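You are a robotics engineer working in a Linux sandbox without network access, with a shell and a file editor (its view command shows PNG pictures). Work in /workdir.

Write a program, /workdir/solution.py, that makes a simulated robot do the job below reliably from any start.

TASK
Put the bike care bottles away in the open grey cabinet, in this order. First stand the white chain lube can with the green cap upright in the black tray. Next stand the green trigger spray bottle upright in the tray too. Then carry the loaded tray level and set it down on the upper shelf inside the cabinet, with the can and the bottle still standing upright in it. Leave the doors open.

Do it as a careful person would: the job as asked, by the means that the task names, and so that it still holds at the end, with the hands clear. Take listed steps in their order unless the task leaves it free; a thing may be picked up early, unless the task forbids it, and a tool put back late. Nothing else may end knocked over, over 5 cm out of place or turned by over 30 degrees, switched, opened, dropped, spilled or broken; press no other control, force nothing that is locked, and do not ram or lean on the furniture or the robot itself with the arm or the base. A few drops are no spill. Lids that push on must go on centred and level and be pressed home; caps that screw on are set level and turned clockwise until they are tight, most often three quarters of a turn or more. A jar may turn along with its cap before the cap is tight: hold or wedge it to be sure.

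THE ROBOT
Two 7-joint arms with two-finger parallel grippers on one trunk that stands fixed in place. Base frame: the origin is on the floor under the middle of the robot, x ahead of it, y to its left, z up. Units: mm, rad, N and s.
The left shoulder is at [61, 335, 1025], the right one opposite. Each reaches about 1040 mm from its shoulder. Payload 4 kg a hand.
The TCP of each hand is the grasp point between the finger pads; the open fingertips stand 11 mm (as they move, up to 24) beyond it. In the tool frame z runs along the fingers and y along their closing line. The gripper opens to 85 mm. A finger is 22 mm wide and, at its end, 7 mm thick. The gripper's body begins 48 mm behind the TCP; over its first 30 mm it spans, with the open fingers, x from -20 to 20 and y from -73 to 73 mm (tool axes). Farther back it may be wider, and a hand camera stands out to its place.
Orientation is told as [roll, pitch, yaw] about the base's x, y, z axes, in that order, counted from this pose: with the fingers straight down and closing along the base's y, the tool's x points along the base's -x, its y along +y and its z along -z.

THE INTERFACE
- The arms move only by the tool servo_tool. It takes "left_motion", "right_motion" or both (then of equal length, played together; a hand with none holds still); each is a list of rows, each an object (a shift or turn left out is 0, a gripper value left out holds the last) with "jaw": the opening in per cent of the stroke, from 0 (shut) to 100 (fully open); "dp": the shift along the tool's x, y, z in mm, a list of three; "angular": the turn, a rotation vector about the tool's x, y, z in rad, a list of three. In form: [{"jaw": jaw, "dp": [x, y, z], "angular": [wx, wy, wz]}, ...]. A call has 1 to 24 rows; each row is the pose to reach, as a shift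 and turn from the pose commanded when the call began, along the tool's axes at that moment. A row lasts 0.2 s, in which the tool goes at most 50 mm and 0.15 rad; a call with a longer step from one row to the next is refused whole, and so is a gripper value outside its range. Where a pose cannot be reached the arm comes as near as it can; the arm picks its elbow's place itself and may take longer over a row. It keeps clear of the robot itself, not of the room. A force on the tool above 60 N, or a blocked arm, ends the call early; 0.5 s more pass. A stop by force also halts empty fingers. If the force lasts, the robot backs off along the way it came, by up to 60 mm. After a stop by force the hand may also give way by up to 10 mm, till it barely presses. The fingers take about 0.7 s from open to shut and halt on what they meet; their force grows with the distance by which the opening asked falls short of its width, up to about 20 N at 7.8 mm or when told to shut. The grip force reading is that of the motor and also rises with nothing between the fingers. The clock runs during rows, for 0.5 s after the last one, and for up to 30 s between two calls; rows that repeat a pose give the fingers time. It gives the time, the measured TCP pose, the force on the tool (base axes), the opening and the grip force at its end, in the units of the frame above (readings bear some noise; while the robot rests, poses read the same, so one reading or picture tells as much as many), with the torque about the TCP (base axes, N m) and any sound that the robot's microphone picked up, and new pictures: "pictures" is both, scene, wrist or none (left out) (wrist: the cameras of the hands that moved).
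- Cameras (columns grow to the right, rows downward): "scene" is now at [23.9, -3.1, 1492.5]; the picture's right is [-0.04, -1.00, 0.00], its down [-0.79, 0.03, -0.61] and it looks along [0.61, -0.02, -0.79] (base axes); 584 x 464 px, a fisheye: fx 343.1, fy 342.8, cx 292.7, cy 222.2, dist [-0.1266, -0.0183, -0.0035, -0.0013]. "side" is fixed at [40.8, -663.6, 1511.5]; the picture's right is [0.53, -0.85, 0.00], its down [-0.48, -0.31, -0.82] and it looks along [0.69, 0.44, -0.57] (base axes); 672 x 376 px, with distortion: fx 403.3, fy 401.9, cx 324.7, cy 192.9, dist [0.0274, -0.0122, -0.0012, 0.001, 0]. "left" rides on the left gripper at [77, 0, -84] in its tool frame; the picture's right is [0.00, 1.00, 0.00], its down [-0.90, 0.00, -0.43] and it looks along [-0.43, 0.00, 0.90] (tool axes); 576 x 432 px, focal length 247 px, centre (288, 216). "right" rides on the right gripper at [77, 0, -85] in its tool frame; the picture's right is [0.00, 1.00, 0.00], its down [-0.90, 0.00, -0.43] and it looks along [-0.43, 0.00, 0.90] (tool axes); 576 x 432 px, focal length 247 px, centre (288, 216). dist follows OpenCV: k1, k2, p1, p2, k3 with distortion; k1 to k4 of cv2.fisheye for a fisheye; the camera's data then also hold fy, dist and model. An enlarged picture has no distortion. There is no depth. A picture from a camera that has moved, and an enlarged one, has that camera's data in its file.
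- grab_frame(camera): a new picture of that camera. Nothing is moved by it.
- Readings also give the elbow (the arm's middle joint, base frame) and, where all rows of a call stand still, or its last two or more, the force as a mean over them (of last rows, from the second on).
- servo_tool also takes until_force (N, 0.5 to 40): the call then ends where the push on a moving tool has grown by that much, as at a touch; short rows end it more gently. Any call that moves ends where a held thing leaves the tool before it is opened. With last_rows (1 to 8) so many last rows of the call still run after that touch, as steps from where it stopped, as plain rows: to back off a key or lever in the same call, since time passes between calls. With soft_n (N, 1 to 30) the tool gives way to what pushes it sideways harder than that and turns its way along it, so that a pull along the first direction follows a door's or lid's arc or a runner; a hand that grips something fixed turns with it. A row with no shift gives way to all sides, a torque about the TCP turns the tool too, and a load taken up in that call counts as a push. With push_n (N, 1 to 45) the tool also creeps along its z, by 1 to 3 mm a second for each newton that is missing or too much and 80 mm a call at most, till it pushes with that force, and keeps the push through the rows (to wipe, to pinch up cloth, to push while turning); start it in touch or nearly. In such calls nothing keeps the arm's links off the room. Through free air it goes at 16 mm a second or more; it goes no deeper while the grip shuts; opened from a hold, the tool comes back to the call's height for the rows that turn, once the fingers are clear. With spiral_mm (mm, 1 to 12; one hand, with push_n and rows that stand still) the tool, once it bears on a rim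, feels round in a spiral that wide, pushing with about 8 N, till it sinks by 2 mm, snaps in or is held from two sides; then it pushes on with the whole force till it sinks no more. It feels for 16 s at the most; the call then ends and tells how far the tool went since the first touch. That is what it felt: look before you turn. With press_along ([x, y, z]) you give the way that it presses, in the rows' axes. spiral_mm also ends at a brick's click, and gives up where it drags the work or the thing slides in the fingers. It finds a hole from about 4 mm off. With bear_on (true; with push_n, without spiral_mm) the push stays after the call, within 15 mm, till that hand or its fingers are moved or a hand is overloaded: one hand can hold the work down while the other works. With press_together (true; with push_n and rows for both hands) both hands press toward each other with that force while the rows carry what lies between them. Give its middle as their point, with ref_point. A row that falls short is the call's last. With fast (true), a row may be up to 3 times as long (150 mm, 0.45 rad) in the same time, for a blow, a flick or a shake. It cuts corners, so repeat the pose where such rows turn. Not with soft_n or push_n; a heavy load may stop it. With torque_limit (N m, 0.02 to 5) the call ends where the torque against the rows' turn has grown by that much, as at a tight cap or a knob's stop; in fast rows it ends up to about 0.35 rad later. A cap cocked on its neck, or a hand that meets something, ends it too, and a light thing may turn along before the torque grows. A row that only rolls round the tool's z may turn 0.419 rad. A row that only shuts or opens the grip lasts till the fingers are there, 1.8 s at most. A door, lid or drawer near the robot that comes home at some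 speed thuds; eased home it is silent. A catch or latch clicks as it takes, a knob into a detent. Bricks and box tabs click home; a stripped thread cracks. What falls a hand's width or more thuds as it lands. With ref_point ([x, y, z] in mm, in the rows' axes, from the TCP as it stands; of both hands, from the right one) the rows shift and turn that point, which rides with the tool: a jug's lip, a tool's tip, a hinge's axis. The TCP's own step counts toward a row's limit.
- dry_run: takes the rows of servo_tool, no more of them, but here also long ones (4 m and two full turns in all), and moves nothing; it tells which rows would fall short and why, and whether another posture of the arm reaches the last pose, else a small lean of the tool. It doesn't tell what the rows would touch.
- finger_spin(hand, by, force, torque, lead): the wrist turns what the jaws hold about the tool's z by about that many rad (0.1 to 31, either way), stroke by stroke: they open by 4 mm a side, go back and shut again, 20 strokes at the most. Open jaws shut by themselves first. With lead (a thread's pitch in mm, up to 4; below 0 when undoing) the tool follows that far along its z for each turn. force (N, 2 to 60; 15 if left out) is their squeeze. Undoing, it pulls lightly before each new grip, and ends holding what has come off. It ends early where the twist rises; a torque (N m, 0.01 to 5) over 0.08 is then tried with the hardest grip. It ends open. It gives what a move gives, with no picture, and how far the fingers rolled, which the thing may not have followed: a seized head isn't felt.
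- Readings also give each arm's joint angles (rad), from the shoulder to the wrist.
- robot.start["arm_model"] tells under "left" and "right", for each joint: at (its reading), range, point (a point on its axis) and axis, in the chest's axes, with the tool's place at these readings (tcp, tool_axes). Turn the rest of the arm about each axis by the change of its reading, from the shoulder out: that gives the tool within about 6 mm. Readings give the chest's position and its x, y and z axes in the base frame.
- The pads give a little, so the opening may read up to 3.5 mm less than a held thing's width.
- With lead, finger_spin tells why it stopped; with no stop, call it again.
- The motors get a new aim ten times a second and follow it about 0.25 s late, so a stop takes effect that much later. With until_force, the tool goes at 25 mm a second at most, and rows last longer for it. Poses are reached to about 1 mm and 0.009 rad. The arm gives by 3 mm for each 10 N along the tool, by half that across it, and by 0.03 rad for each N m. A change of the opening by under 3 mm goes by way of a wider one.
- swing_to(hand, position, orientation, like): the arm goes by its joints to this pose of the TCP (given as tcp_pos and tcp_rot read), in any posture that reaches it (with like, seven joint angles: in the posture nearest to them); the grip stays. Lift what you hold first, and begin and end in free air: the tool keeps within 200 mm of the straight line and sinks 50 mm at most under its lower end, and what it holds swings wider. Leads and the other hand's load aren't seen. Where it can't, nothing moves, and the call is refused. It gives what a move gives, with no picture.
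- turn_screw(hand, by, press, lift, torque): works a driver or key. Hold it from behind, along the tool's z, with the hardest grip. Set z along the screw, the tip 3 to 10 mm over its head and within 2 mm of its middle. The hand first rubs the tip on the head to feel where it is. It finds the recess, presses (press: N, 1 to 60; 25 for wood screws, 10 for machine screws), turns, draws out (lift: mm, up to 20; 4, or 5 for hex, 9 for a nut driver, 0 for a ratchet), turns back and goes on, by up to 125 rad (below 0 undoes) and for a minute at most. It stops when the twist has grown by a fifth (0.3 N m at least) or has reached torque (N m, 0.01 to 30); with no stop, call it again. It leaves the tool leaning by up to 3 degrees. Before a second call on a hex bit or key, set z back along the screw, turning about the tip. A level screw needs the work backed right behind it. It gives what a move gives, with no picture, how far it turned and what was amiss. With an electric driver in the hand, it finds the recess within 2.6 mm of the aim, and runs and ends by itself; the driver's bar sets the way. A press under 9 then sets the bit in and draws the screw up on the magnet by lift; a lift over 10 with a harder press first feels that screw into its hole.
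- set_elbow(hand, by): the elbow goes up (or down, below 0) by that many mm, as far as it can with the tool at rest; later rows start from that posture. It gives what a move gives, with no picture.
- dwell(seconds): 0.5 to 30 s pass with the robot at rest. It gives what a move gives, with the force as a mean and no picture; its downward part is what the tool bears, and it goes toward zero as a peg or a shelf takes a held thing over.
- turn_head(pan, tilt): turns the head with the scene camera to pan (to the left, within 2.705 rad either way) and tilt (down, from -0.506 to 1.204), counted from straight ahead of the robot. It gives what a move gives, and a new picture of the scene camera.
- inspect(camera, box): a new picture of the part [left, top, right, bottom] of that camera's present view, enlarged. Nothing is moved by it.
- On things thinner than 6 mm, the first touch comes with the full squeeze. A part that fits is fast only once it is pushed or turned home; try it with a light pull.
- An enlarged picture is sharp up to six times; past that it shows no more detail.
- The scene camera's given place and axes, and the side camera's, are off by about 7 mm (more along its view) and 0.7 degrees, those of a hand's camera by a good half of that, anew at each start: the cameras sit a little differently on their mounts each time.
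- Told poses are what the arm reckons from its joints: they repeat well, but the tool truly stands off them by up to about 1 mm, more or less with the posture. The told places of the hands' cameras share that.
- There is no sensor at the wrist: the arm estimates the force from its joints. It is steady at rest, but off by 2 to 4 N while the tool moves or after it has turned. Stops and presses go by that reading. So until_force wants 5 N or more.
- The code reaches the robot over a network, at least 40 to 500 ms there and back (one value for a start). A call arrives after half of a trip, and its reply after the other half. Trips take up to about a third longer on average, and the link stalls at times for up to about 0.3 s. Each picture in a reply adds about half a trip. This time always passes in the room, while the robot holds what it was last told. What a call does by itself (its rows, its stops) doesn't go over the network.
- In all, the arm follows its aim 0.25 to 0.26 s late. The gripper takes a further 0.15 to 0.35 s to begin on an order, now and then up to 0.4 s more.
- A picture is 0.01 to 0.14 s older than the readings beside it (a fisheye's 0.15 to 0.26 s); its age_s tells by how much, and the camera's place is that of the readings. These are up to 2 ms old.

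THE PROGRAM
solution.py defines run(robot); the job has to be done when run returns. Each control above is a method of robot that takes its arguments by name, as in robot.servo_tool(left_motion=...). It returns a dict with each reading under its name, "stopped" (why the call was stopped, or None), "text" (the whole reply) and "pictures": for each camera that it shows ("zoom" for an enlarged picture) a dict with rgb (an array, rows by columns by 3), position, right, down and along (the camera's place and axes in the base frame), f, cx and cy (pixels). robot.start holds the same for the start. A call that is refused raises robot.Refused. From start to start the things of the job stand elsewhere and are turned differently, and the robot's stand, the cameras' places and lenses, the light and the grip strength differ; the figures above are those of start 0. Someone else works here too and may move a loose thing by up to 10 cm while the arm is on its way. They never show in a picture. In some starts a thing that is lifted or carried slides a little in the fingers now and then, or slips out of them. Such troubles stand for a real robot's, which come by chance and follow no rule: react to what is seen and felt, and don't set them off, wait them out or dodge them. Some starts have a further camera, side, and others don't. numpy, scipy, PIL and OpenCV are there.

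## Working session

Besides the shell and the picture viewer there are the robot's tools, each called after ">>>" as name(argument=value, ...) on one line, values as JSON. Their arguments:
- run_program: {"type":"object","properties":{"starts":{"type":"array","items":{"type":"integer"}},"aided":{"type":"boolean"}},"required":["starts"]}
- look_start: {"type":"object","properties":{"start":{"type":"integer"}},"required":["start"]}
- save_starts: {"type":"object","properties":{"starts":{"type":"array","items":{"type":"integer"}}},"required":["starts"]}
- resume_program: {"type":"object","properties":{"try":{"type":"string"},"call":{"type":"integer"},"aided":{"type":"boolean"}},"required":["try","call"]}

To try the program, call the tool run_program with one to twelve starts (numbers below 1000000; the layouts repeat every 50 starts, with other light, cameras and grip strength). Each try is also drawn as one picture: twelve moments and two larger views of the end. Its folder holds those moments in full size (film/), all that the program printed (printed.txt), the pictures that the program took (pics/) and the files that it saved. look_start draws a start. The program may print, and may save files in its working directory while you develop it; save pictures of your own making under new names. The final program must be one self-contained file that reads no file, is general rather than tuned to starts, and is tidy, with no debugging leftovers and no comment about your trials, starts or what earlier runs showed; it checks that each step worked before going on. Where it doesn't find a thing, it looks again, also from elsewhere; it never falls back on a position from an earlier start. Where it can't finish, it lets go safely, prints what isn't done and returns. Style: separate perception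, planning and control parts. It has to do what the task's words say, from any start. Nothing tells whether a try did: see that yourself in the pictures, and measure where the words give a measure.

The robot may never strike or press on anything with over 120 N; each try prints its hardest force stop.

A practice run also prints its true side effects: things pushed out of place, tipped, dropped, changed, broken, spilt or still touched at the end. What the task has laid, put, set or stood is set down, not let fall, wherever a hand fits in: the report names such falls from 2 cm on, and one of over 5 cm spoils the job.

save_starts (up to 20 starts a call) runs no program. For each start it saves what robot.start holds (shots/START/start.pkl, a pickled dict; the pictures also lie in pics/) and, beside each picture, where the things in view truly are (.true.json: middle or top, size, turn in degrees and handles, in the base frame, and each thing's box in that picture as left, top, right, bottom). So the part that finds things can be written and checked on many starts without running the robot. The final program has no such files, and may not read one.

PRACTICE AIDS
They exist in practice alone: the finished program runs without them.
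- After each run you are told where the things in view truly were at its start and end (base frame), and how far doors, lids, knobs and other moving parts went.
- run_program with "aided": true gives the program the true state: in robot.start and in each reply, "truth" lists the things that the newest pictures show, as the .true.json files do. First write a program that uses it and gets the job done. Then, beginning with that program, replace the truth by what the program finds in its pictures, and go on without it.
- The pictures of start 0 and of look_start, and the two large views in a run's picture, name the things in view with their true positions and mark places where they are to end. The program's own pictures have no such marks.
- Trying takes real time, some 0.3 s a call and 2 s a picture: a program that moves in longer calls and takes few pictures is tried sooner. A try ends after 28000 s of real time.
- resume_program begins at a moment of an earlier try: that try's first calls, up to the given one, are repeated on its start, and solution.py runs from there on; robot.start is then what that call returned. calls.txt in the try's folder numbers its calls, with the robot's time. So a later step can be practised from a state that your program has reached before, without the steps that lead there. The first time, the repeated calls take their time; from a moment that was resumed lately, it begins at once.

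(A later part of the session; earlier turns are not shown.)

```bash
cd /workdir && sed -n 1,290p src/c_plan.py
```

```text
# ======================================================================================
# Planning
# ======================================================================================
# Every candidate motion gets a comfort: 1 where all clearances and joint limits have the room
# that is wished for, 0 where one of them has none.

LINK_ROOM, HAND_ROOM, JOINT_ROOM = 36.0, 16.0, 0.22
SHOULDER_LIMIT, TORQUE_ROOM = 34.0, 4.0                     # N m
GOOD, DECENT, FAIR = 0.85, 0.62, 0.35
TRAY_OPENING, WALL_THICK, CARRY_STANDOFF = 26.0, 8.0, 65.0
CARRY_SPLAY = 5.5 * DEG         # the hands lean outward beyond the walls, to stay clear of the load
CARRY_LIFT, ENTRY_LIFT = 18.0, 36.0        # how high the tray goes over the ground, and over the shelf's edge
# The way down the cabinet's front: the x of the tray's far rim, and the height of its foot.
DESCENT = ((-22.0, TOP_Z + CARRY_LIFT + 6), (-22.0, 825.0), (-4.0, 785.0), (-4.0, 625.0))
SHELF_PRISM = 1
EASY_POSTURE = np.array([-0.5, 0.5, -0.4, 1.6, 0.0, 0.0, 0.6])      # of either arm: elbow up and out, camera on top
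HEAD, GAZE = np.array([24.0, 0.0, 1492.0]), np.array([-0.2, 0.0, 0.98])     # GAZE: past the fingers, in the tool frame

Grips = namedtuple("Grips", "tools costs opening width standoff")   # tools: in the thing's frame
Pick = namedtuple("Pick", "side joints grip")                       # joints: at the standoff
Route = namedtuple("Route", "poses comfort")                        # poses of the carried thing
Carry = namedtuple("Carry", "picks route")


def can_grips():
    """Round the can's body, below its cap."""
    azimuth, dip = grid(np.arange(0, 360, 15) * DEG, np.array([15, 26]) * DEG)
    tools = turn("z", azimuth) @ shift(-4, 0, 96) @ pointing(0, dip)
    return Grips(tools, 0 * dip, STROKE, 66.0, 95.0)


def bottle_grips():
    """On the bottle's broad sides, from either end or up to well off its long axis."""
    end, offset, dip = grid([0, np.pi], np.arange(-45, 46, 7.5) * DEG, np.array([10, 16, 23]) * DEG)
    tools = turn("z", end + offset) @ shift(-3, 0, 78) @ pointing(0, dip)
    body = hand_balls(60.0)[FINGER_BALLS:]
    room = prism_distance(carried(tools, body[:, :3]), thing_prisms("bottle", np.eye(4))[2:]) - body[:, 3]
    clear = room.min(-1) > 12                               # of the trigger and the nozzle
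    return Grips(tools[clear], 0.6 * np.abs(offset[clear]), STROKE, 58.0, 105.0)


def wall_grips(wall, lean, splay=0.0, flip=0.0, along=0.0):
    """Pinching a wall of the tray; wall counts quarter turns from the one at +y."""
    distance = np.where(np.asarray(wall) % 2, TRAY_WALL[0], TRAY_WALL[1])
    return (turn("z", wall * np.pi / 2) @ shift(along, distance, 24) @ turn("x", -WALL_SLOPE)
            @ turn("y", -lean) @ turn("x", -splay) @ pointing(0, np.pi / 2) @ turn("z", flip) @ shift(0, 0, -11))


def rim_grips():
    """One hand on any wall of the empty tray."""
    wall, lean, flip = grid(range(4), np.arange(-50, 51, 12.5) * DEG, [0, np.pi])
    return Grips(wall_grips(wall, lean, flip=flip), 0.05 * (wall % 2), 34.0, WALL_THICK, 75.0)


def carry_grips(side, balance):
    """One hand on each long wall, at the load's centre of mass, leaning toward -x."""
    lean = np.arange(16, 49, 4) * DEG
    if side == "left":
        tools = wall_grips(0, lean, CARRY_SPLAY, 0.0, balance)
    else:
        tools = wall_grips(2, -lean, CARRY_SPLAY, np.pi, -balance)
    return Grips(tools, 0.1 * np.abs(lean - 26 * DEG), TRAY_OPENING, WALL_THICK, CARRY_STANDOFF)


def either_way(tray):
    return tray @ turn("z", np.array([0, np.pi]))


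def tray_extent(yaw):
    """How far the turned tray reaches along x."""
    return TRAY_HALF[0] * np.abs(np.cos(yaw)) + TRAY_HALF[1] * np.abs(np.sin(yaw))


def backed(tool, distance):
    return tool @ shift(0, 0, -distance)


def sampled(poses, step=30.0, angle=0.1):
    """Closely spaced poses along the straight ways through a list of poses or stacks of them."""
    poses = np.broadcast_arrays(*poses)
    pieces = [poses[0][None]]
    for a, b in zip(poses, poses[1:]):
        distance, spin = gap(a, b)
        count = int(np.ceil(max(distance.max() / step, spin.max() / angle, 1)))
        pieces.append(between(a, b, np.arange(1, count + 1) / count))
    return np.concatenate(pieces)


def prism_distance(points, prisms):
    """The distance of each point (..., 3) from the nearest prism."""
    flat = points.reshape(-1, 3).T.astype(np.float32)
    nearest = np.full(flat.shape[1], np.inf, np.float32)
    for pose, half, radius in prisms:
        local = inverse(pose).astype(np.float32)
        over = np.abs(local[:3, :3] @ flat + local[:3, 3:]) - np.float32(half - [radius, radius, 0])[:, None]
        x, y, z = np.maximum(over, 0) ** 2
        nearest = np.minimum(nearest, np.maximum(np.sqrt(x + y) - np.float32(radius), 0) ** 2 + z)
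    return np.sqrt(nearest).reshape(points.shape[:-1])


def ball_distance(points, centres, radii):
    """The distance of each point (..., P, 3) from the nearest of the balls (..., B, 3)."""
    nearest = np.full(points.shape[:-1], np.inf)
    for i, radius in enumerate(radii):
        offset = points - centres[..., i, None, :]
        nearest = np.minimum(nearest, np.sqrt(np.einsum("...i,...i", offset, offset)) - radius)
    return nearest


GRIPS = {"can": can_grips(), "bottle": bottle_grips(), "tray": rim_grips()}
LIFT = {"can": 62.0, "bottle": 62.0, "tray": 14.0}          # how high over the top each is moved


class Planner:
    """Finds motions for one state of the robot and the room. It moves nothing."""

    def __init__(self, arms, joints, openings, things, clutter, failed):
        self.arms, self.joints, self.openings = arms, joints, openings
        self.failed, self.seed = failed, len(failed)            # for each setback, the picks that led to it
        self.things, self.clutter = things, clutter
        self.cabinet = things["cabinet"]
        base = np.eye(4)
        self.fixed = furniture_prisms(self.cabinet) + list(clutter) + [
            prism(base, (-95, 171), (-465, 465), (712, 741)),           # the robot's plate,
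            prism(base, (-110, 110), (-110, 110), (0, 712), 110),       # its column,
            prism(base, (-85, -25), (-30, 30), (741, 1400), 30),        # its neck
            prism(base, (-140, 75), (-110, 110), (1400, 1580), 90)]     # and its head
        self.posts = {side: prism(shift(*arm.shoulder[:2]), (-52, 52), (-52, 52), (741, 1075), 52)
                      for side, arm in arms.items()}

    def imagining(self, **things):
        """A planner for the same robot with some things standing elsewhere."""
        return Planner(self.arms, self.joints, self.openings, {**self.things, **things}, self.clutter, self.failed)

    # ---- judging postures and paths

    def loose_prisms(self, without=()):
        """The room that the loose things take up; one that is not found yet may be anywhere on the top."""
        if any(name not in self.things for name in WEIGHT):
            return [prism(self.cabinet, (0, TOP_DEPTH), (-TOP_HALF, TOP_HALF), (TOP_Z, TOP_Z + BOTTLE_HEIGHT))]
        return [p for name in WEIGHT if name not in without for p in thing_prisms(name, self.things[name])]

    def comfort(self, side, joints, opening, without=(), alone=False, berth=0.0):
        """Comfort of each posture.

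        without names the things that are in hand. alone means that the other arm shares their weight and is
        checked elsewhere. berth is extra room to keep from the loose things.
        """
        arm, other = self.arms[side], SIDES[side == "left"]
        centres, radii = arm.balls(joints, opening)
        room = np.minimum(prism_distance(centres, self.fixed + [self.posts[other]]),
                          prism_distance(centres, self.loose_prisms(without)) - berth)
        outer = centres[..., UPPER_ARM_BALLS + 4:, :]
        room[..., UPPER_ARM_BALLS + 4:] = np.minimum(room[..., UPPER_ARM_BALLS + 4:], np.minimum(
            prism_distance(outer, [self.posts[side]]), ball_distance(outer, centres[..., :4:2, :], radii[:4:2])))
        if not alone:
            far_centres, far_radii = self.arms[other].balls(self.joints[other], self.openings[other])
            room = np.minimum(room, ball_distance(centres, far_centres[::2], far_radii[::2] + 12))
        wished = np.where(np.arange(len(radii)) < len(LINK_BALLS) - 2, LINK_ROOM, HAND_ROOM)
        ratios = (room - radii) / wished
        ratios[..., len(LINK_BALLS):len(LINK_BALLS) + 2] += 0.6         # fingertips work close to things
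        load = sum(WEIGHT[name] for name in without) / (2 if alone else 1)
        strength = (SHOULDER_LIMIT - arm.shoulder_torque(joints, load)) / TORQUE_ROOM
        return np.minimum(np.minimum(ratios.min(-1), arm.slack(joints) / JOINT_ROOM), np.minimum(strength, 1.0))

    def reach_comfort(self, side, tools):
        """A quick upper bound on the comfort at tool poses, from where the wrist has to be."""
        arm = self.arms[side]
        wrist = arm.wrist_reach(tools)
        reach = length(wrist)
        forearm = np.stack([wrist, wrist - 55 * unit(wrist)]) + arm.shoulder
        room = np.minimum(*prism_distance(forearm, self.fixed)) - 48
        return np.minimum(np.minimum((reach - 243) / 65, (731 - reach) / 18), np.minimum(room / LINK_ROOM, 1.0))

    def load_comfort(self, name, poses, prisms):
        balls = thing_balls(name)
        room = prism_distance(carried(poses, balls[:, :3]), prisms) - balls[:, 3]
        return np.minimum(room.min(-1) / HAND_ROOM, 1.0)

    def trace(self, side, joints, tools):
        """The postures that servoing through the tool poses (T, N) leads to, and which ones get through."""
        path, through = [], np.ones(len(joints), bool)
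        for tool in tools:
            following, met = self.arms[side].track(joints, tool, 2)
            through &= met & (np.abs(following - joints).max(-1) < 0.4)
            path.append(joints := following)
        return np.array(path), through

    def follow(self, side, joints, tools, opening, without=(), alone=False):
        """The joint paths along tool poses (T, N), and the least comfort on each."""
        path, through = self.trace(side, joints, tools)
        comfort = np.full(len(joints), -1.0)
        if through.any():
            comfort[through] = self.comfort(side, path[:, through], opening, without, alone).min(0)
        return path, comfort

    def effort(self, side, joints):
        """A cost for postures far from the present and the easy one, near a failed one, or hard to swing to."""
        far = np.abs(joints - self.joints[side]) + np.abs(joints - EASY_POSTURE)
        tried = sum(np.exp(-length(joints - pick.joints)) for picks in self.failed for pick in picks if pick.side == side)
        return 0.012 * far.sum(-1) + 0.4 * tried + 0.2 * (1 - distinctness(joints))

    # ---- moving an empty hand

    def transit(self, side, goal):
        """Postures to swing through on the way to a goal posture, or None."""
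        arm, start, rng = self.arms[side], self.joints[side], np.random.default_rng(self.seed)
        ends = np.array([start, goal])
        for berth, count in ((45, 0), (45, 120), (20, 160), (0, 200), (0, 400)):
            scatter = rng.uniform(0.1, 0.7, (count, 1)) * rng.normal(size=(count, 7))
            stops = np.clip(start + rng.beta(0.6, 0.6, (count, 1)) * (goal - start) + scatter, arm.low + 0.3, arm.high - 0.3)
            stops = np.vstack([ends, stops[distinctness(stops) > 0.8]])
            firsts = np.flatnonzero(self.clear_swings(side, start, stops, ends, berth))
            lasts = np.flatnonzero(self.clear_swings(side, stops, goal, ends, berth))
            first, last = grid(firsts, lasts)
            ways = np.stack([stops[0 * first], stops[first], stops[last], stops[0 * last + 1]], 1)
            strides = length(np.diff(ways, axis=1))
            costs = (strides + 0.3 * (strides > 0)).sum(1)
            tried = best_first(-costs - 1.5 * rng.random(len(costs)) * (strides[:, 1] > 0), 200)
            clear = tried[self.clear_swings(side, ways[tried, 1], ways[tried, 2], ends, berth)]
            if len(clear):
                best = clear[costs[clear].argmin()]
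                return list(ways[best, 1:][strides[best] > 0]) or [goal]
        return None

    def clear_swings(self, side, starts, goals, ends, berth):
        """Which swings have room all the way; near the transit's ends, no more is asked than there is."""
        starts, goals = np.broadcast_arrays(starts, goals)
        at_ends = self.comfort(side, ends, self.openings[side], berth=berth)
        clear = np.ones(len(starts), bool)
        for steps in (4, 11, 47):
            if clear.any():
                path = np.linspace(starts[clear], goals[clear], steps)
                needed = np.minimum((at_ends - 0.1 + (1.5 + berth / 10) * length(path[..., None, :] - ends)).min(-1), 0.98)
                clear[clear] = (self.comfort(side, path, self.openings[side], berth=berth) >= needed).all(0)
        return clear

    def legs(self, side, way):
        """A transit cut into legs that get shorter toward its end, to look again after each."""
        corners = np.array([self.joints[side], *way])
        marks = np.linspace(0, len(way), 40 * len(way) + 1)
        path = np.array([np.interp(marks, np.arange(len(corners)), column) for column in corners.T]).T
        steps = length(np.diff(origin(self.arms[side].forward(path)[0]), axis=0))
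        left = np.append(np.cumsum(steps[::-1])[::-1], 0)
        cuts = np.unique([1 + (np.abs(left - rest) - 200 * distinctness(path))[1:].argmin()
                          for rest in (230, 110) if left[0] > rest + 70])
        kept = np.union1d(np.flatnonzero(marks % 1 == 0)[1:], cuts).astype(int)
        return [list(leg) for leg in np.split(path[kept], np.searchsorted(kept, cuts) + 1) if len(leg)]

    def retreat(self, side):
        """The tool pose to which a straight move takes the hand farthest from everything, or None."""
        arm, joints, opening = self.arms[side], self.joints[side], self.openings[side]
        tool = arm.forward(joints)[0]
        back, up, aside = grid([0, 60, 120, 180], [0, 50, 100], [-50, 0, 50])
        ends = self.cabinet @ shift(-back, aside, up) @ inverse(self.cabinet) @ tool
        path, through = self.trace(side, np.tile(joints, (len(ends), 1)), sampled([tool, ends], 20.0))
        comfort = self.comfort(side, path, opening)
        safe = through & (comfort.min(0) >= np.minimum(comfort[0] - 0.05, GOOD))
        score = self.comfort(side, path[-1], opening, berth=60.0) - (back + up + np.abs(aside)) / 2000
        return ends[np.where(safe, score, -np.inf).argmax()] if safe.any() else None

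    def way_to_lookout(self, side, elsewhere=False):
        """The transit to a posture that leaves the head a free view while the hand's camera sees the top, or None."""
        arm, outward = self.arms[side], 1 if side == "left" else -1
        joints = EASY_POSTURE + np.random.default_rng(self.seed).normal(0, 0.65, (12000, 7))
        joints = joints[arm.slack(joints) > 0.3]
        tools = arm.forward(joints)[0]
        view = origin(self.cabinet @ shift(200, 60 * outward, TOP_Z + 50)) - origin(tools)
        aim = np.arccos(np.clip((unit(view) * (tools[:, :3, :3] @ GAZE)).sum(1), -1, 1))
        aside = outward * origin(inverse(self.cabinet) @ tools)[:, 1]
        score = (-np.maximum(aim - 0.25, 0) - np.abs(length(view) - 560) / 1000 - np.maximum(400 - aside, 0) / 400
                 + 0.3 * tools[:, 2, 0] - 2 * self.effort(side, joints))
        if elsewhere:
            score -= gap(arm.forward(self.joints[side])[0], tools)[0] < 150
        keep = best_first(score, 300)
        joints, comfort = joints[keep], self.comfort(side, joints[keep], STROKE, berth=80.0)
        sights = carried(self.cabinet, origin(shift(*grid([0, 400], np.linspace(-340, 340, 5), [TOP_Z, TOP_Z + 200]))))
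        centres, radii = arm.balls(joints, STROKE)
        hiding = np.array([blocked(HEAD, sights, np.column_stack([balls, radii + 25]), ()).mean() for balls in centres])
        ranked = best_first(score[keep] + comfort - 3 * hiding, 4)
        return next(filter(None, (self.transit(side, joints[i]) for i in ranked if comfort[i] > FAIR)), None)

    # ---- picking a thing up and putting it down

    def approaches(self, side, name, grips, without=(), alone=False):
        """All ways into the grips: (grip's index, joints at the standoff, joints in the grip, comfort)."""
        tools = self.things[name] @ grips.tools
        usable = np.flatnonzero(self.reach_comfort(side, tools) > FAIR)
        index, ready = self.arms[side].postures(backed(tools[usable], grips.standoff))
        comfort = self.comfort(side, ready, grips.opening, without, alone)
```

```bash
cd /workdir && sed -n 290,545p src/c_plan.py
```

```text
        comfort = self.comfort(side, ready, grips.opening, without, alone)
        index, ready, comfort = usable[index][comfort > FAIR], ready[comfort > FAIR], comfort[comfort > FAIR]
        if not len(index):
            return index, ready, ready, comfort
        way_in = sampled([backed(tools[index], grips.standoff), tools[index]])
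        path, on_way = self.follow(side, ready, way_in, grips.opening, (name, *without), alone)
        comfort = np.minimum(comfort, on_way)
        return tuple(a[comfort > FAIR] for a in (index, ready, path[-1], comfort))

    def hover_poses(self, name, goals, detour):
        """The thing's poses from start to goals, lifted above the top, with a detour to the side."""
        start = self.things[name]
        first, last = at_height(start, TOP_Z + LIFT[name]), at_height(goals, TOP_Z + LIFT[name])
        before = last
        if name == "bottle" and length(origin(first) - origin(last)).min() > 40:    # it comes in toward the can
            away = (origin(goals) - origin(self.things["can"])) * [1, 1, 0]
            before = from_parts(origin(last) + unit(away) * np.clip(110 - length(away), 0, 30)[:, None],
                                last[..., :3, :3])
        sideways = np.cross(unit(origin(before) - origin(first)), [0, 0, 1]) * detour
        middle = shift(*np.moveaxis(sideways, -1, 0)) @ between(first, before, [0.2, 0.8])
        return np.broadcast_arrays(start, first, *middle, before, last, goals)

    def routes(self, side, name, joints, holds, goals, detour):
        """Comfort of carrying the thing from each hold to the goal beside it, and of letting go there."""
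        poses, grips = self.hover_poses(name, goals, detour), GRIPS[name]
        comfort = self.reach_comfort(side, np.array(poses) @ holds).min(0)
        around = self.loose_prisms([name]) + self.fixed[2:5]
        comfort = np.minimum(comfort, self.load_comfort(name, sampled(poses[1:-2], 20, 0.3), around).min(0) + 0.2)
        live = np.flatnonzero(comfort > FAIR)
        if len(live):
            tools = sampled([pose[live] @ holds[live] for pose in poses])
            path, on_way = self.follow(side, joints[live], tools, grips.width, [name])
            way_out = sampled([tools[-1], backed(tools[-1], grips.standoff)])
            _, leaving = self.follow(side, path[-1], way_out, grips.opening, [name])
            comfort[live] = np.minimum(comfort[live], np.minimum(on_way, leaving))
        return np.array(poses), comfort

    def best_route(self, side, name, joints, holds, goals, costs):
        """The best of the paired holds and goals: (its index, its route, its score), or None."""
        best = None
        costs = costs + 0.04 * gap(self.things[name], goals)[1]
        for detour in (0, 70, -70, 140, -140, 220, -220):
            poses, comfort = self.routes(side, name, joints, holds, goals, detour)
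            score = np.where(comfort > FAIR, comfort - costs - abs(detour) / 2000, -np.inf)
            i = score.argmax()
            if comfort[i] > FAIR and (best is None or score[i] > best[2]):
                best = i, Route(list(poses[:, i]), comfort[i]), score[i]
            if best and best[1].comfort > GOOD:
                break
        return best

    def transfer(self, name, goals):
        """The best pick from which the thing can be put at one of the goals: (pick, route), or None."""
        grips, options = GRIPS[name], []
        for side in SIDES:
            index, ready, holding, comfort = self.approaches(side, name, grips)
            costs = grips.costs[index] + self.effort(side, ready) + 1 - comfort
            pick, goal = grid(np.arange(len(index)), np.arange(len(goals)))
            costs = costs[pick]
            bound = self.reach_comfort(side, raised(goals[goal], LIFT[name]) @ grips.tools[index[pick]])
            spin = gap(self.things[name], goals)[1][goal]
            variety = 0.15 * np.random.default_rng(self.seed).random(len(pick))
            keep = best_first(bound - costs - 0.04 * spin - variety, 260)
            keep = keep[bound[keep] > FAIR]
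            pick, goal = pick[keep], goal[keep]
            found = len(keep) and self.best_route(side, name, holding[pick], grips.tools[index[pick]],
                                                  goals[goal], costs[keep])
            if found:
                i, route, score = pick[found[0]], found[1], found[2]
                options.append((score, Pick(side, ready[i], grips.tools[index[i]]),
                                route._replace(comfort=min(route.comfort, comfort[i]))))
        return max(options, key=lambda option: option[0])[1:] if options else None

    def onward(self, side, name, hold, goals):
        """The route for a thing that is already in the hand, or None."""
        count = len(goals)
        found = self.best_route(side, name, np.tile(self.joints[side], (count, 1)), np.tile(hold, (count, 1, 1)),
                                goals, np.zeros(count))
        return found and found[1]

    def up_to_rim(self, name, path):
        """The path as far as the last pose beside the tray, or all of it if it starts there."""
        over = np.abs(origin(inverse(self.things["tray"]) @ path)[:, :2]) - TRAY_HALF
        beside = length(np.maximum(over, 0)) > 55
        if name == "tray" or beside.all() or not beside.any():
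            return path
        last = np.flatnonzero(beside)[-1]
        return path if gap(path[0], path[last])[0] < 25 else path[:last + 1]

    def spot_nearby(self, name):
        """The held thing's pose above the nearest spot where it can stand, on the top or in the tray."""
        shifts = level_shifts(self.cabinet, 130, 5)
        poses = shift(*shifts.T) @ self.things[name]
        balls, standing = thing_balls(name), at_height(poses, TOP_Z + TRAY_FLOOR)
        foot = balls[balls[:, 2] < 40]
        on_top = np.abs(carried(inverse(self.cabinet) @ standing, foot[:, :3])[..., :2] - [TOP_DEPTH / 2, 0])
        in_tray = np.abs(carried(inverse(self.things["tray"]) @ standing, foot[:, :3])[..., :2])
        inside = (in_tray + foot[:, 3:] < FLOOR_HALF).all((1, 2))
        room = np.where(inside, self.load_comfort(name, standing, self.loose_prisms([name, "tray"])),
                        self.load_comfort(name, standing, self.loose_prisms([name])))
        free = (room > 0.4) & (on_top + foot[:, 3:] < [TOP_DEPTH / 2, TOP_HALF]).all((1, 2))
        return poses[(length(shifts) + 1000 * ~free).argmin()]

    # ---- carrying the tray in both hands

    def balance(self):
        """The x in the tray's frame at which it is pinched: the fingertips come to lie under its centre of mass."""
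        places = [origin(inverse(self.things["tray"]) @ self.things[name])[0] for name in WEIGHT]
        return np.average(places, weights=list(WEIGHT.values())) - 4

    def firm_under(self, trays):
        """Whether the tray, if it were set down from each of these poses, would stand well on the top or the shelf."""
        x, _, z = origin(inverse(self.cabinet) @ trays).T
        return x > np.where(z > TOP_Z - 100, 0, SHELF_FRONT) + 60

    def tray_ways(self, grips):
        """Likely ways (T, N) for the tray down the cabinet's front and onto the shelf, and a score for each."""
        y, yaw = grid(np.arange(-200, 261, 20), np.arange(-45, 46, 15) * DEG)
        descents = np.array([placed(x - tray_extent(yaw), y, z, yaw) for x, z in DESCENT])
        descents, down = self.promising(descents, grips, 0.25 * np.abs(yaw))
        inset, y, yaw = grid([0, 8], np.arange(-220, 221, 15), np.array([-20, -10, 0, 10, 20, 30, 45]) * DEG)
        x = SHELF_FRONT + inset + tray_extent(yaw)
        entries = np.array([placed(-40, y, SHELF_Z + ENTRY_LIFT, yaw), placed(x - 30, y, SHELF_Z + CARRY_LIFT, yaw),
                            placed(x, y, SHELF_Z + CARRY_LIFT - 3, yaw), placed(x, y, SHELF_Z, yaw)])
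        entries, inward = self.promising(entries, grips, 0.6 * np.abs(yaw) + 0.1 * (inset == 0))
        first, second = grid(np.arange(descents.shape[1]), np.arange(entries.shape[1]))
        ways = np.concatenate([descents[:, first], entries[:, second]])
        comfort = np.minimum(down[first], inward[second]).max(-1).min(-1)
        distance, spin = gap(descents[-1, first], entries[0, second])
        score = comfort - distance / 2500 - 0.1 * spin + 0.03 * np.random.default_rng(self.seed).random(len(comfort))
        return ways[:, comfort > 0], score[comfort > 0]

    def promising(self, stretches, grips, costs):
        """The best of some stretches (T, N) of the tray's way, and a rating for each hand's every grip."""
        stretches = self.cabinet @ stretches
        trays = sampled(list(stretches), 70.0)
        around = [p for i, p in enumerate(self.fixed) if i != SHELF_PRISM]
        fit = np.minimum(self.load_comfort("tray", trays, around).min(0) + 0.4, 1.0)
        reach = np.stack([self.reach_comfort(side, trays[:, :, None] @ grips[side].tools).min(0)
                          for side in SIDES], 1)
        rating = np.minimum(reach, fit[:, None, None]) - costs[:, None, None]
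        keep = best_first(rating.max(-1).min(-1) + 0.5 * rating.mean(-1).min(-1), 50)
        return stretches[:, keep], rating[keep]

    def carry(self, attempts=24, enough=GOOD):
        """Both hands' picks and the tray's route to the shelf, or None."""
        start, load = self.things["tray"], ("can", "bottle")
        grips = {side: carry_grips(side, self.balance()) for side in SIDES}
        entries = {side: self.approaches(side, "tray", grips[side], load, alone=True) for side in SIDES}
        if not all(len(entry[0]) for entry in entries.values()):
            return None
        best, (ways, scores) = None, self.tray_ways(grips)
        for _ in range(min(attempts, len(scores))):
            i = scores.argmax()
            found = self.paired([start, raised(start, CARRY_LIFT), *ways[:, i]], grips, entries)
            comfort = found.route.comfort if found else FAIR - 0.1
            if found and (best is None or comfort > best.route.comfort):
                best = found
            if comfort > enough:
                break
            distance, spin = gap(ways[:, i, None], ways)
            scores -= 0.5 * (1 - comfort) * np.exp(-distance / 60 - spin / 0.2).mean(0)     # like ways fare alike
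            scores[i] = -np.inf
        return best

    def paired(self, poses, grips, entries):
        """The pair of picks that takes the tray through the poses most comfortably, or None."""
        trays, tracks = sampled(poses), {}
        for side in SIDES:
            index, ready, holding, comfort = entries[side]
            tools = trays[:, None] @ grips[side].tools[index]
            tools = np.concatenate([tools, sampled([tools[-1], backed(tools[-1], grips[side].standoff)])[1:]])
            path, on_way = self.follow(side, holding, tools, grips[side].opening, WEIGHT, alone=True)
            comfort = np.minimum(np.minimum(comfort, on_way), self.links_comfort(side, path[:len(trays)], trays))
            score = comfort - grips[side].costs[index] - 0.5 * self.effort(side, ready)
            keep = [i for i in best_first(score, 8) if comfort[i] > FAIR]
            if not keep:
                return None
            tracks[side] = keep, comfort[keep], score[keep], self.arms[side].balls(path[:, keep], grips[side].opening)
        (_, left_comfort, left_score, (left, radii)), (_, right_comfort, right_score, (right, _)) = tracks.values()
        left, right = np.broadcast_arrays(left[:, :, None], right[:, None])
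        apart = np.minimum((ball_distance(left, right, radii) - radii).min((0, -1)) / LINK_ROOM, 1.0)
        comfort = np.minimum(np.minimum.outer(left_comfort, right_comfort), apart)
        pair = np.unravel_index((comfort + 0.5 * np.add.outer(left_score, right_score)).argmax(), comfort.shape)
        if comfort[pair] <= FAIR:
            return None
        picks = {}
        for side, k in zip(SIDES, pair):
            i = tracks[side][0][k]
            picks[side] = Pick(side, entries[side][1][i], grips[side].tools[entries[side][0][i]])
        return Carry(picks, Route(poses, comfort[pair]))

    def links_comfort(self, side, path, trays):
        """How well the arm's links keep clear of what stands in the tray, along joint paths (T, N)."""
        centres, radii = self.arms[side].balls(path, TRAY_OPENING)
        links = slice(len(LINK_BALLS) - 2)
        as_at_start = carried((self.things["tray"] @ inverse(trays))[:, None], centres[..., links, :])
        return (prism_distance(as_at_start, self.loose_prisms(["tray"])) - radii[links]).min((0, -1)) / LINK_ROOM

    # ---- where the tray is loaded

    def loading_places(self):
        """Tray poses near the front of the top, the most promising first, and no two much alike."""
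        x, y, yaw = grid(np.arange(105, 266, 20), np.arange(-160, 241, 20), np.arange(-30, 46, 15) * DEG)
        places = np.concatenate([self.things["tray"][None], self.cabinet @ placed(x, y, TOP_Z, yaw)])
        local = inverse(self.cabinet) @ places
        balls = thing_balls("tray")
        room = (prism_distance(carried(places, balls[:, :3]), self.loose_prisms(["tray"])) - balls[:, 3]).min(-1)
        distance, spin = gap(self.things["tray"], places)
        reach = np.min([self.reach_comfort(side, raised(places, CARRY_LIFT)[:, None] @ carry_grips(side, 0.0).tools[2:6])
                        for side in SIDES], (0, 2))
        score = (np.minimum(room / 50, reach) - 0.25 * np.abs(yaw_of(local)) - origin(local)[:, 0] / 1000
                 - np.abs(origin(local)[:, 1] - 50) / 1200 - distance / 4000 - 0.03 * spin)
        score[0] += 0.35
        usable = (room > 22) & (reach > FAIR)
        while usable.any():
            place = places[np.where(usable, score, -np.inf).argmax()]
            distance, spin = gap(place, places)
            usable &= distance + 150 * spin > 55
            yield place

    def seats(self, name):
        """The poses in which the can may stand in the tray's far half, or the bottle before it."""
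        tray = self.things["tray"]
        if name == "can":
            return tray @ placed(CAN_SEAT, 0, TRAY_FLOOR, np.arange(0, 360, 15) * DEG)
        can_front = origin(inverse(tray) @ self.things["can"])[0] - CAN_RADIUS
        return tray @ placed((can_front - FLOOR_HALF[0]) / 2, 0, TRAY_FLOOR, np.array([0, np.pi]))

    def loading_place(self):
        """The best tray pose found from which the rest of the job can be done, or None."""
        rated = []
        for place in itertools.islice(self.loading_places(), 10):
            rated.append((self.rate_place(place), place))
            if rated[-1][0] > DECENT:
                break
        comfort, place = max(rated, key=lambda pair: pair[0], default=(0, None))
        return place if comfort > FAIR else None

    def rate_place(self, place):
        """The least comfort of bringing the tray to a place, loading it there and gripping it."""
        planner, comfort = self, 1.0
        for name in ("tray", "can", "bottle"):
            goals = either_way(place) if name == "tray" else planner.seats(name)
            if name != "tray" or not np.allclose(place, self.things["tray"]):
                plan = planner.transfer(name, goals)
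                if not plan:
                    return 0.0
                comfort = min(comfort, plan[1].comfort)
            planner = planner.imagining(**{name: goals[0]})
        carry = planner.carry(12, min(comfort, DECENT))
        return min(comfort, carry.route.comfort) if carry else 0.0
```

```bash
cd /workdir && cat src/d_control.py src/e_job.py
```

```text
# ======================================================================================
# Control
# ======================================================================================

BRISK, STEADY, GENTLE, CREEP = 40.0, 24.0, 12.0, 2.5        # mm in one row of the servo
TURN_PER_MM, MAX_ROWS = 0.0035, 24


def eased(count):
    """Fractions of a move for this many rows, which begin and end slowly."""
    row = np.arange(count)
    speed = np.minimum(np.minimum(row + 1, count - row) / 3, 1)
    return np.cumsum(speed) / speed.sum()


class Driver:
    """Moves the robot and keeps its latest readings."""

    def __init__(self, robot):
        self.robot = robot
        self.readings = dict(robot.start)
        self.arms = {side: Arm(robot.start, side) for side in SIDES}
        self.aims = {side: self.pose(side) for side in SIDES}       # the commanded poses, from which rows count

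    def call(self, control, **arguments):
        reply = getattr(self.robot, control)(**arguments)
        self.readings.update(reply)
        return reply

    def pose(self, side):
        rotation = Rotation.from_euler("xyz", self.readings[f"{side}_tcp_rot"]).as_matrix()
        return from_parts(self.readings[f"{side}_tcp_pos"], rotation @ TOOL_DOWN)

    def joints(self, side):
        return np.array(self.readings[f"{side}_joint angles"])

    def opening(self, side):
        return float(np.clip(self.readings[f"{side}_grip_width"], 0, STROKE))

    def set_jaws(self, openings):
        """Open or shut the hands; an opening of 0 grips with the full force."""
        self.call("servo_tool", **{f"{side}_motion": [{"jaw": min(100 * opening / STROKE, 100.0)}]
                                   for side, opening in openings.items()})
        for side, opening in openings.items():
            if opening:                                     # a free hand stands where it is commanded to
                self.aims[side] = self.pose(side)

    def servo(self, aims, until_force):
        """Play rows that command these poses. Returns why they were stopped, if they were."""
        arguments = {"until_force": until_force} if until_force else {}
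        for side, poses in aims.items():
            steps = inverse(self.aims[side]) @ poses
            arguments[f"{side}_motion"] = [{"dp": move.tolist(), "angular": spin.tolist()}
                                           for move, spin in zip(origin(steps), rotation_vector(steps))]
        stopped = self.call("servo_tool", **arguments)["stopped"]
        missed = max(gap(self.pose(side), poses[-1])[0] for side, poses in aims.items())
        if missed > 18 and not stopped:
            stopped = f"it fell {missed:.0f} mm short"
        for side, poses in aims.items():
            self.aims[side] = self.pose(side) if stopped else poses[-1]
        return stopped

    def glide(self, paths, pace, until_force=None):
        """Servo the hands together through their tool poses. Tells whether a touch stopped them."""
        gives = {side: inverse(self.pose(side)) @ self.aims[side] for side in paths}
        poses = np.stack([np.array([self.pose(side), *path]) @ gives[side] for side, path in paths.items()], 1)
        distance, spin = gap(poses[:-1], poses[1:])
        marks = np.append(0, np.cumsum(np.maximum(distance, spin / TURN_PER_MM).max(1) / pace + 1e-6))
        calls = int(np.ceil(marks[-1] / (MAX_ROWS - 2)))
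        share = marks[-1] / calls
        for done in range(calls):
            places = np.interp((done + eased(int(np.ceil(share)) + 2)) * share, marks, np.arange(len(marks)))
            pieces = np.minimum(places.astype(int), len(marks) - 2)
            stops = np.stack([between(poses[i], poses[i + 1], place - i) for i, place in zip(pieces, places)], 1)
            stopped = self.servo(dict(zip(paths, stops)), until_force)
            if stopped and until_force:
                return True
            if stopped:
                raise Setback(f"a move ended early ({stopped})")
        return False

    def swing(self, side, postures):
        """Go by the joints through these postures, in pieces along which the tool stays near a line."""
        arm = self.arms[side]
        pending = list(postures)
        while pending:
            start, goal = self.joints(side), pending[0]
            tools = arm.forward(np.linspace(start, goal, 12))[0]
            bow = origin(tools) - np.linspace(origin(tools[0]), origin(tools[-1]), 12)
            if length(bow).max() < 70 and bow[:, 2].min() > -20 and self.swing_once(side, tools[-1], goal):
                pending.pop(0)
            elif length(goal - start) > 0.3 and len(pending) < 12:
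                halts = start + np.array([0.5, 0.4, 0.6, 0.3, 0.7])[:, None] * (goal - start)
                pending.insert(0, halts[distinctness(halts).argmax()])
            else:
                raise Setback("the arm finds no way to swing")

    def swing_once(self, side, tool, joints):
        orientation = Rotation.from_matrix(tool[:3, :3] @ TOOL_DOWN).as_euler("xyz")
        try:
            reply = self.call("swing_to", hand=side, position=origin(tool).tolist(),
                              orientation=orientation.tolist(), like=joints.tolist())
        except self.robot.Refused:
            return False
        self.aims[side] = self.pose(side) if reply["stopped"] else tool
        if reply["stopped"] or length(self.joints(side) - joints) > 0.5:
            raise Setback(f"a swing went astray ({reply['stopped']})")
        return True
# ======================================================================================
# The job
# ======================================================================================

MAX_STEPS, MAX_TRIES = 14, 6
TEST_LIFT = 28.0
TOUCH_FORCE, LOADED_TOUCH_FORCE = 6.0, 12.0
HELD_WIDTH = {"can": (58, 71), "bottle": (42, 76), "tray": (1.2, 15)}
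HIGHEST_HOLD = {"can": 116.0, "bottle": 98.0, "tray": 43.0}     # the TCP's height on a thing that has slid


def shifted(before, after):
    distance, spin = gap(before, after)
    return distance > 14 or spin > 12 * DEG


class Job:
    """Looks, takes the next step that is due, and looks again, until all is done."""

    def __init__(self, robot):
        self.driver = Driver(robot)
        self.sight = Sight(self.driver)
        self.things = self.sight.things
        self.place = None               # where the tray is to be loaded
        self.parked = set()
        self.held, self.holds = None, {}        # the thing in hand, and each holding tool's pose in its frame
        self.picks, self.failed = [], []

    def planner(self):
        return Planner(self.driver.arms, {side: self.driver.joints(side) for side in SIDES},
                       {side: self.driver.opening(side) for side in SIDES},
                       dict(self.things), self.sight.clutter, self.failed)

    # ---- how things stand

    def there(self, *names):
        return all(name in self.things and not self.sight.misses(name) for name in names)

    def in_tray(self, name):
        """Whether a thing stands upright on the tray's floor."""
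        if not self.there(name, "tray"):
            return False
        local = inverse(self.things["tray"]) @ self.things[name]
        return tilt_of(local) < 9 * DEG and (np.abs(origin(local) - [0, 0, TRAY_FLOOR]) < [66, 54, 12]).all()

    def seated(self, name):
        """Whether it also leaves room there for the other thing and for the hands."""
        local = inverse(self.things["tray"]) @ self.things[name]
        x, y, _ = origin(local)
        if name == "can":
            return self.in_tray(name) and x > CAN_SEAT - 9 and abs(y) < 20
        return self.in_tray(name) and x < -20 and abs(y) < 7.5 and abs(wrapped(yaw_of(local), np.pi)) < 20 * DEG

    def tray_in_place(self):
        if self.place is None:
            return False
        step = inverse(self.place) @ self.things["tray"]
        return length(origin(step)) < 14 and abs(wrapped(yaw_of(step), np.pi)) < 6 * DEG

    def shelved(self):
        if "tray" not in self.things:
            return False
        local = inverse(self.things["cabinet"]) @ self.things["tray"]
        x, y, z = origin(local)
        return x - tray_extent(yaw_of(local)) > SHELF_FRONT - 16 and abs(y) < SHELF_HALF and abs(z - SHELF_Z) < 15

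    def undone(self):
        steps = [(self.in_tray("can"), "the can is not seen standing in the tray"),
                 (self.in_tray("bottle"), "the bottle is not seen standing in the tray"),
                 (self.shelved() and self.there("tray"), "the tray is not seen on the shelf")]
        return [words for done, words in steps if not done]

    # ---- the steps

    def do(self):
        self.sight.find_cabinet()
        self.sight.look()
        for _ in range(MAX_STEPS):
            self.picks = []
            try:
                self.survey()
                self.next_step()
            except Setback as setback:
                print(f"Setback: {setback}.")
                self.failed.append(self.picks)
                self.let_go()
            if "tray" in self.things and ground_under(self.things["tray"]) == SHELF_Z:
                return self.withdraw()
        raise Failure("too many steps went wrong")

    def next_step(self):
        tray_empty = not (self.in_tray("can") or self.in_tray("bottle"))
        if tray_empty and not self.tray_in_place():
            self.place = self.planner().loading_place()
            if self.place is None:
                raise Failure("there is no place at which the tray can be loaded")
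            if not self.tray_in_place():
                return self.move("tray", lambda: either_way(self.place))
        for name in ("can", "bottle"):
            if not self.seated(name):
                return self.move(name, lambda: self.planner().seats(name))
        self.carry_tray()

    def survey(self):
        """Take the hands out of the way and find every thing, from other places if need be."""
        for attempt in range(3):
            for side in SIDES:
                self.park(side, elsewhere=attempt > 0)
            self.sight.look()
            unseen = [name for name in WEIGHT if not self.sight.sees(name)]
            if not unseen:
                if abs(yaw_of(inverse(self.things["cabinet"]) @ self.things["tray"])) > np.pi / 2:
                    self.things["tray"] = self.things["tray"] @ turn("z", np.pi)
                return self.sight.find_clutter()
            self.parked.clear()
        raise Failure(f"the {' and the '.join(unseen)} cannot be found standing on the cabinet")

    def park(self, side, elsewhere):
        if side in self.parked:
            return
        self.step_back(side)
        self.set_opening(side, STROKE)
        way = self.planner().way_to_lookout(side, elsewhere)
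        if way is None:
            raise Setback(f"the {side} hand has no clear way back")
        self.driver.swing(side, way)
        self.parked.add(side)

    def step_back(self, side):
        clear = self.planner().retreat(side)
        if clear is not None and gap(self.driver.pose(side), clear)[0] > 10:
            self.driver.glide({side: [clear]}, STEADY)

    def set_opening(self, side, opening):
        if abs(self.driver.opening(side) - opening) > 1.5:
            self.driver.set_jaws({side: opening})

    def travel(self, pick, opening):
        """Swing a hand to its pick's standoff. False if something has been moved meanwhile."""
        side, before = pick.side, dict(self.things)
        self.picks.append(pick)
        self.parked.discard(side)
        self.set_opening(side, opening)
        way = self.planner().transit(side, pick.joints)
        if way is None:
            raise Setback(f"the {side} hand has no clear way there")
        for leg in self.planner().legs(side, way):
            self.driver.swing(side, leg)
            self.sight.look()
            moved = [name for name in WEIGHT if shifted(before[name], self.things[name]) or not self.there(name)]
            if moved:
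                print(f"The {' and the '.join(moved)} is no longer where it was; planning anew.")
                return False
        return True

    # ---- holding things

    def grip(self, name, sides):
        self.driver.set_jaws(dict.fromkeys(sides, 0.0))
        if not self.gripping(name, sides):
            raise Setback(f"the fingers missed the {name}")
        self.held = name
        self.holds = {side: inverse(self.things[name]) @ self.driver.pose(side) for side in sides}

    def gripping(self, name, sides):
        narrowest, widest = HELD_WIDTH[name]
        return all(narrowest < self.driver.opening(side) < widest for side in sides)

    def convey(self, poses, pace, until_force=None, sides=None):
        """Take the held thing through these poses. Tells whether a touch stopped it."""
        holds = {side: self.holds[side] for side in sides or self.holds}
        try:
            return self.driver.glide({side: poses @ hold for side, hold in holds.items()}, pace, until_force)
        finally:
            seeming = [self.driver.pose(side) @ inverse(hold) for side, hold in holds.items()]
            step = between(seeming[0], seeming[-1], 0.5) @ inverse(self.things[self.held])
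            self.things.update({name: step @ self.things[name] for name in self.aloft()})

    def aloft(self):
        """The things that move with the hands."""
        return ["tray", "can", "bottle"] if len(self.holds) == 2 else [self.held]

    def check_hold(self):
        """See how the held thing sits in the fingers now. Returns how far it has slid down since the last check."""
        expected = self.things[self.held][2, 3]
        self.sight.look(self.aloft())
        if not any(map(self.there, self.aloft())):
            raise Setback(f"the {self.held} is not seen in the hand")
        self.holds = {side: inverse(self.things[self.held]) @ self.driver.pose(side) for side in self.holds}
        return expected - self.things[self.held][2, 3]

    def touch_down(self):
        """Lower the hands that still grip the thing till it bears. Tells whether they may be opened."""
        pose, sides = self.things[self.held], [side for side in self.holds if self.gripping(self.held, [side])]
        lowest = at_height(pose, min(pose[2, 3], ground_under(pose)) - 14)
        force = LOADED_TOUCH_FORCE if len(self.holds) == 2 else TOUCH_FORCE
        return not sides or self.convey(lowest[None], CREEP, force, sides)

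    def open_hands(self, opening):
        self.driver.set_jaws(dict.fromkeys(self.holds, opening))
        self.held, self.holds = None, {}

    def take(self, name, picks, grips, lift):
        """Grip a thing and lift it a little, once more if it slides in the fingers."""
        sides = [pick.side for pick in picks]
        self.driver.glide({pick.side: [backed(self.things[name] @ pick.grip, grips.standoff)] for pick in picks}, STEADY)
        facing = {side: self.driver.pose(side)[:3, :3] for side in sides}
        for _ in range(MAX_TRIES):
            self.driver.glide({pick.side: [from_parts(origin(self.things[name] @ pick.grip), facing[pick.side])]
                               for pick in picks}, GENTLE)
            self.grip(name, sides)
            self.convey(raised(self.things[name], lift)[None], GENTLE)
            if self.check_hold() < (5 if name == "tray" else 10) and self.gripping(name, sides):
                return
            print(f"The {name} slid in the fingers; gripping it again.")
            self.touch_down()
            self.open_hands(grips.opening)
            self.sight.look()
        raise Setback(f"the {name} keeps sliding in the fingers")

    def release(self, grips):
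        sides = list(self.holds)
        self.open_hands(grips.opening)
        self.driver.glide({side: [backed(self.driver.pose(side), grips.standoff)] for side in sides}, GENTLE)

    def let_go(self):
        """Set down whatever is still held at a free spot, and open the hands."""
        if self.held:
            if len(self.holds) == 1 and self.gripping(self.held, self.holds) and self.things[self.held][2, 3] > TOP_Z + 10:
                self.convey(self.planner().spot_nearby(self.held)[None], GENTLE)
            if not self.touch_down():
                raise Failure(f"the {self.held} cannot be set down")
        self.held, self.holds = None, {}
        for side in set(SIDES) - self.parked:
            self.set_opening(side, STROKE if self.driver.opening(side) > 40 else TRAY_OPENING)
        self.sight.look()

    # ---- one thing in one hand

    def move(self, name, goals):
        """Pick a thing up and stand it at one of the poses that goals() gives."""
        plan = self.planner().transfer(name, goals())
        if not plan:
            raise Setback(f"no grip is found by which to move the {name}")
        pick, grips = plan[0], GRIPS[name]
        if not self.travel(pick, grips.opening):
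            return
        self.take(name, [pick], grips, min(TEST_LIFT, LIFT[name]))
        ground = goals()[0, 2, 3]
        for _ in range(MAX_TRIES):
            self.bring(name, pick.side, goals)
            self.touch_down()
            self.check_hold()
            if self.things[name][2, 3] < ground + 7 and tilt_of(self.things[name]) < 8 * DEG:
                return self.release(grips)
        raise Setback(f"the {name} does not come to stand")

    def bring(self, name, side, goals):
        """Take the held thing to above its goal, checking the hold before the tray's rim and at the end."""
        for _ in range(MAX_TRIES):
            route = self.planner().onward(side, name, self.holds[side], goals())
            if not route:
                raise Setback(f"there is no way on with the {name}")
            distance, spin = gap(self.things[name], route.poses[-2])
            if distance < 2.5 and spin < 2.5 * DEG:
                return
            self.convey(self.planner().up_to_rim(name, sampled(route.poses[:-1], 15.0)), STEADY)
            self.check_hold()
            if origin(self.holds[side])[2] > HIGHEST_HOLD[name] or not self.gripping(name, [side]):
                if length((origin(self.things[name]) - origin(route.poses[-1]))[:2]) < 8:
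                    return
                raise Setback(f"the {name} is slipping out of the fingers")

    # ---- the loaded tray in both hands

    def carry_tray(self):
        carry = self.planner().carry()
        if not carry:
            raise Setback("no way is found for the tray")
        if not all(self.travel(pick, TRAY_OPENING) for pick in carry.picks.values()):
            return
        grips, way = carry_grips("left", 0.0), sampled(carry.route.poses[1:-1], 15.0)
        for _ in range(MAX_TRIES):
            self.take("tray", list(carry.picks.values()), grips, CARRY_LIFT)
            self.bear(way)
            if not self.touch_down():
                raise Setback("the tray does not come to bear")
            self.release(grips)
            self.sight.look()
            if self.shelved():
                return
            if ground_under(self.things["tray"]) == TOP_Z or not (self.in_tray("can") and self.in_tray("bottle")):
                break
        raise Setback("the tray had to be set down on the way")

    def bear(self, way):
        """Take the tray along the rest of its way, levelling it anew after each stretch.

        If that goes wrong, it is brought to where there is firm ground under it.
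        """
        def reached():
            return gap(self.things["tray"], way)[0].argmin()

        try:
            rest = way[min(reached() + 2, len(way) - 1):]
            *stretches, last = np.array_split(rest, len(rest) // 22 + 1)
            for stretch in stretches:
                self.convey(stretch, STEADY)
                self.check_hold()
            self.convey(last, STEADY)
        except Setback as setback:
            print(f"The carry is broken off: {setback}.")
            firm, here = np.flatnonzero(self.planner().firm_under(way)), reached()
            if here not in firm:
                ahead = not self.gripping("tray", SIDES) and firm[np.abs(firm - here).argmin()] > here
                self.convey(way[here:] if ahead else way[here::-1], STEADY)

    def withdraw(self):
        """Take both hands away from the tray, and see that all stands as it should."""
        for side in SIDES:
            self.step_back(side)
        self.sight.look()


def run(robot):
    job = Job(robot)
    try:
        job.do()
    except (Failure, Setback) as reason:
        print(f"Stopping: {reason}.")
    undone = job.undone()
    print(f"Not done: {'; '.join(undone)}." if undone else "The loaded tray stands on the upper shelf.")
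```

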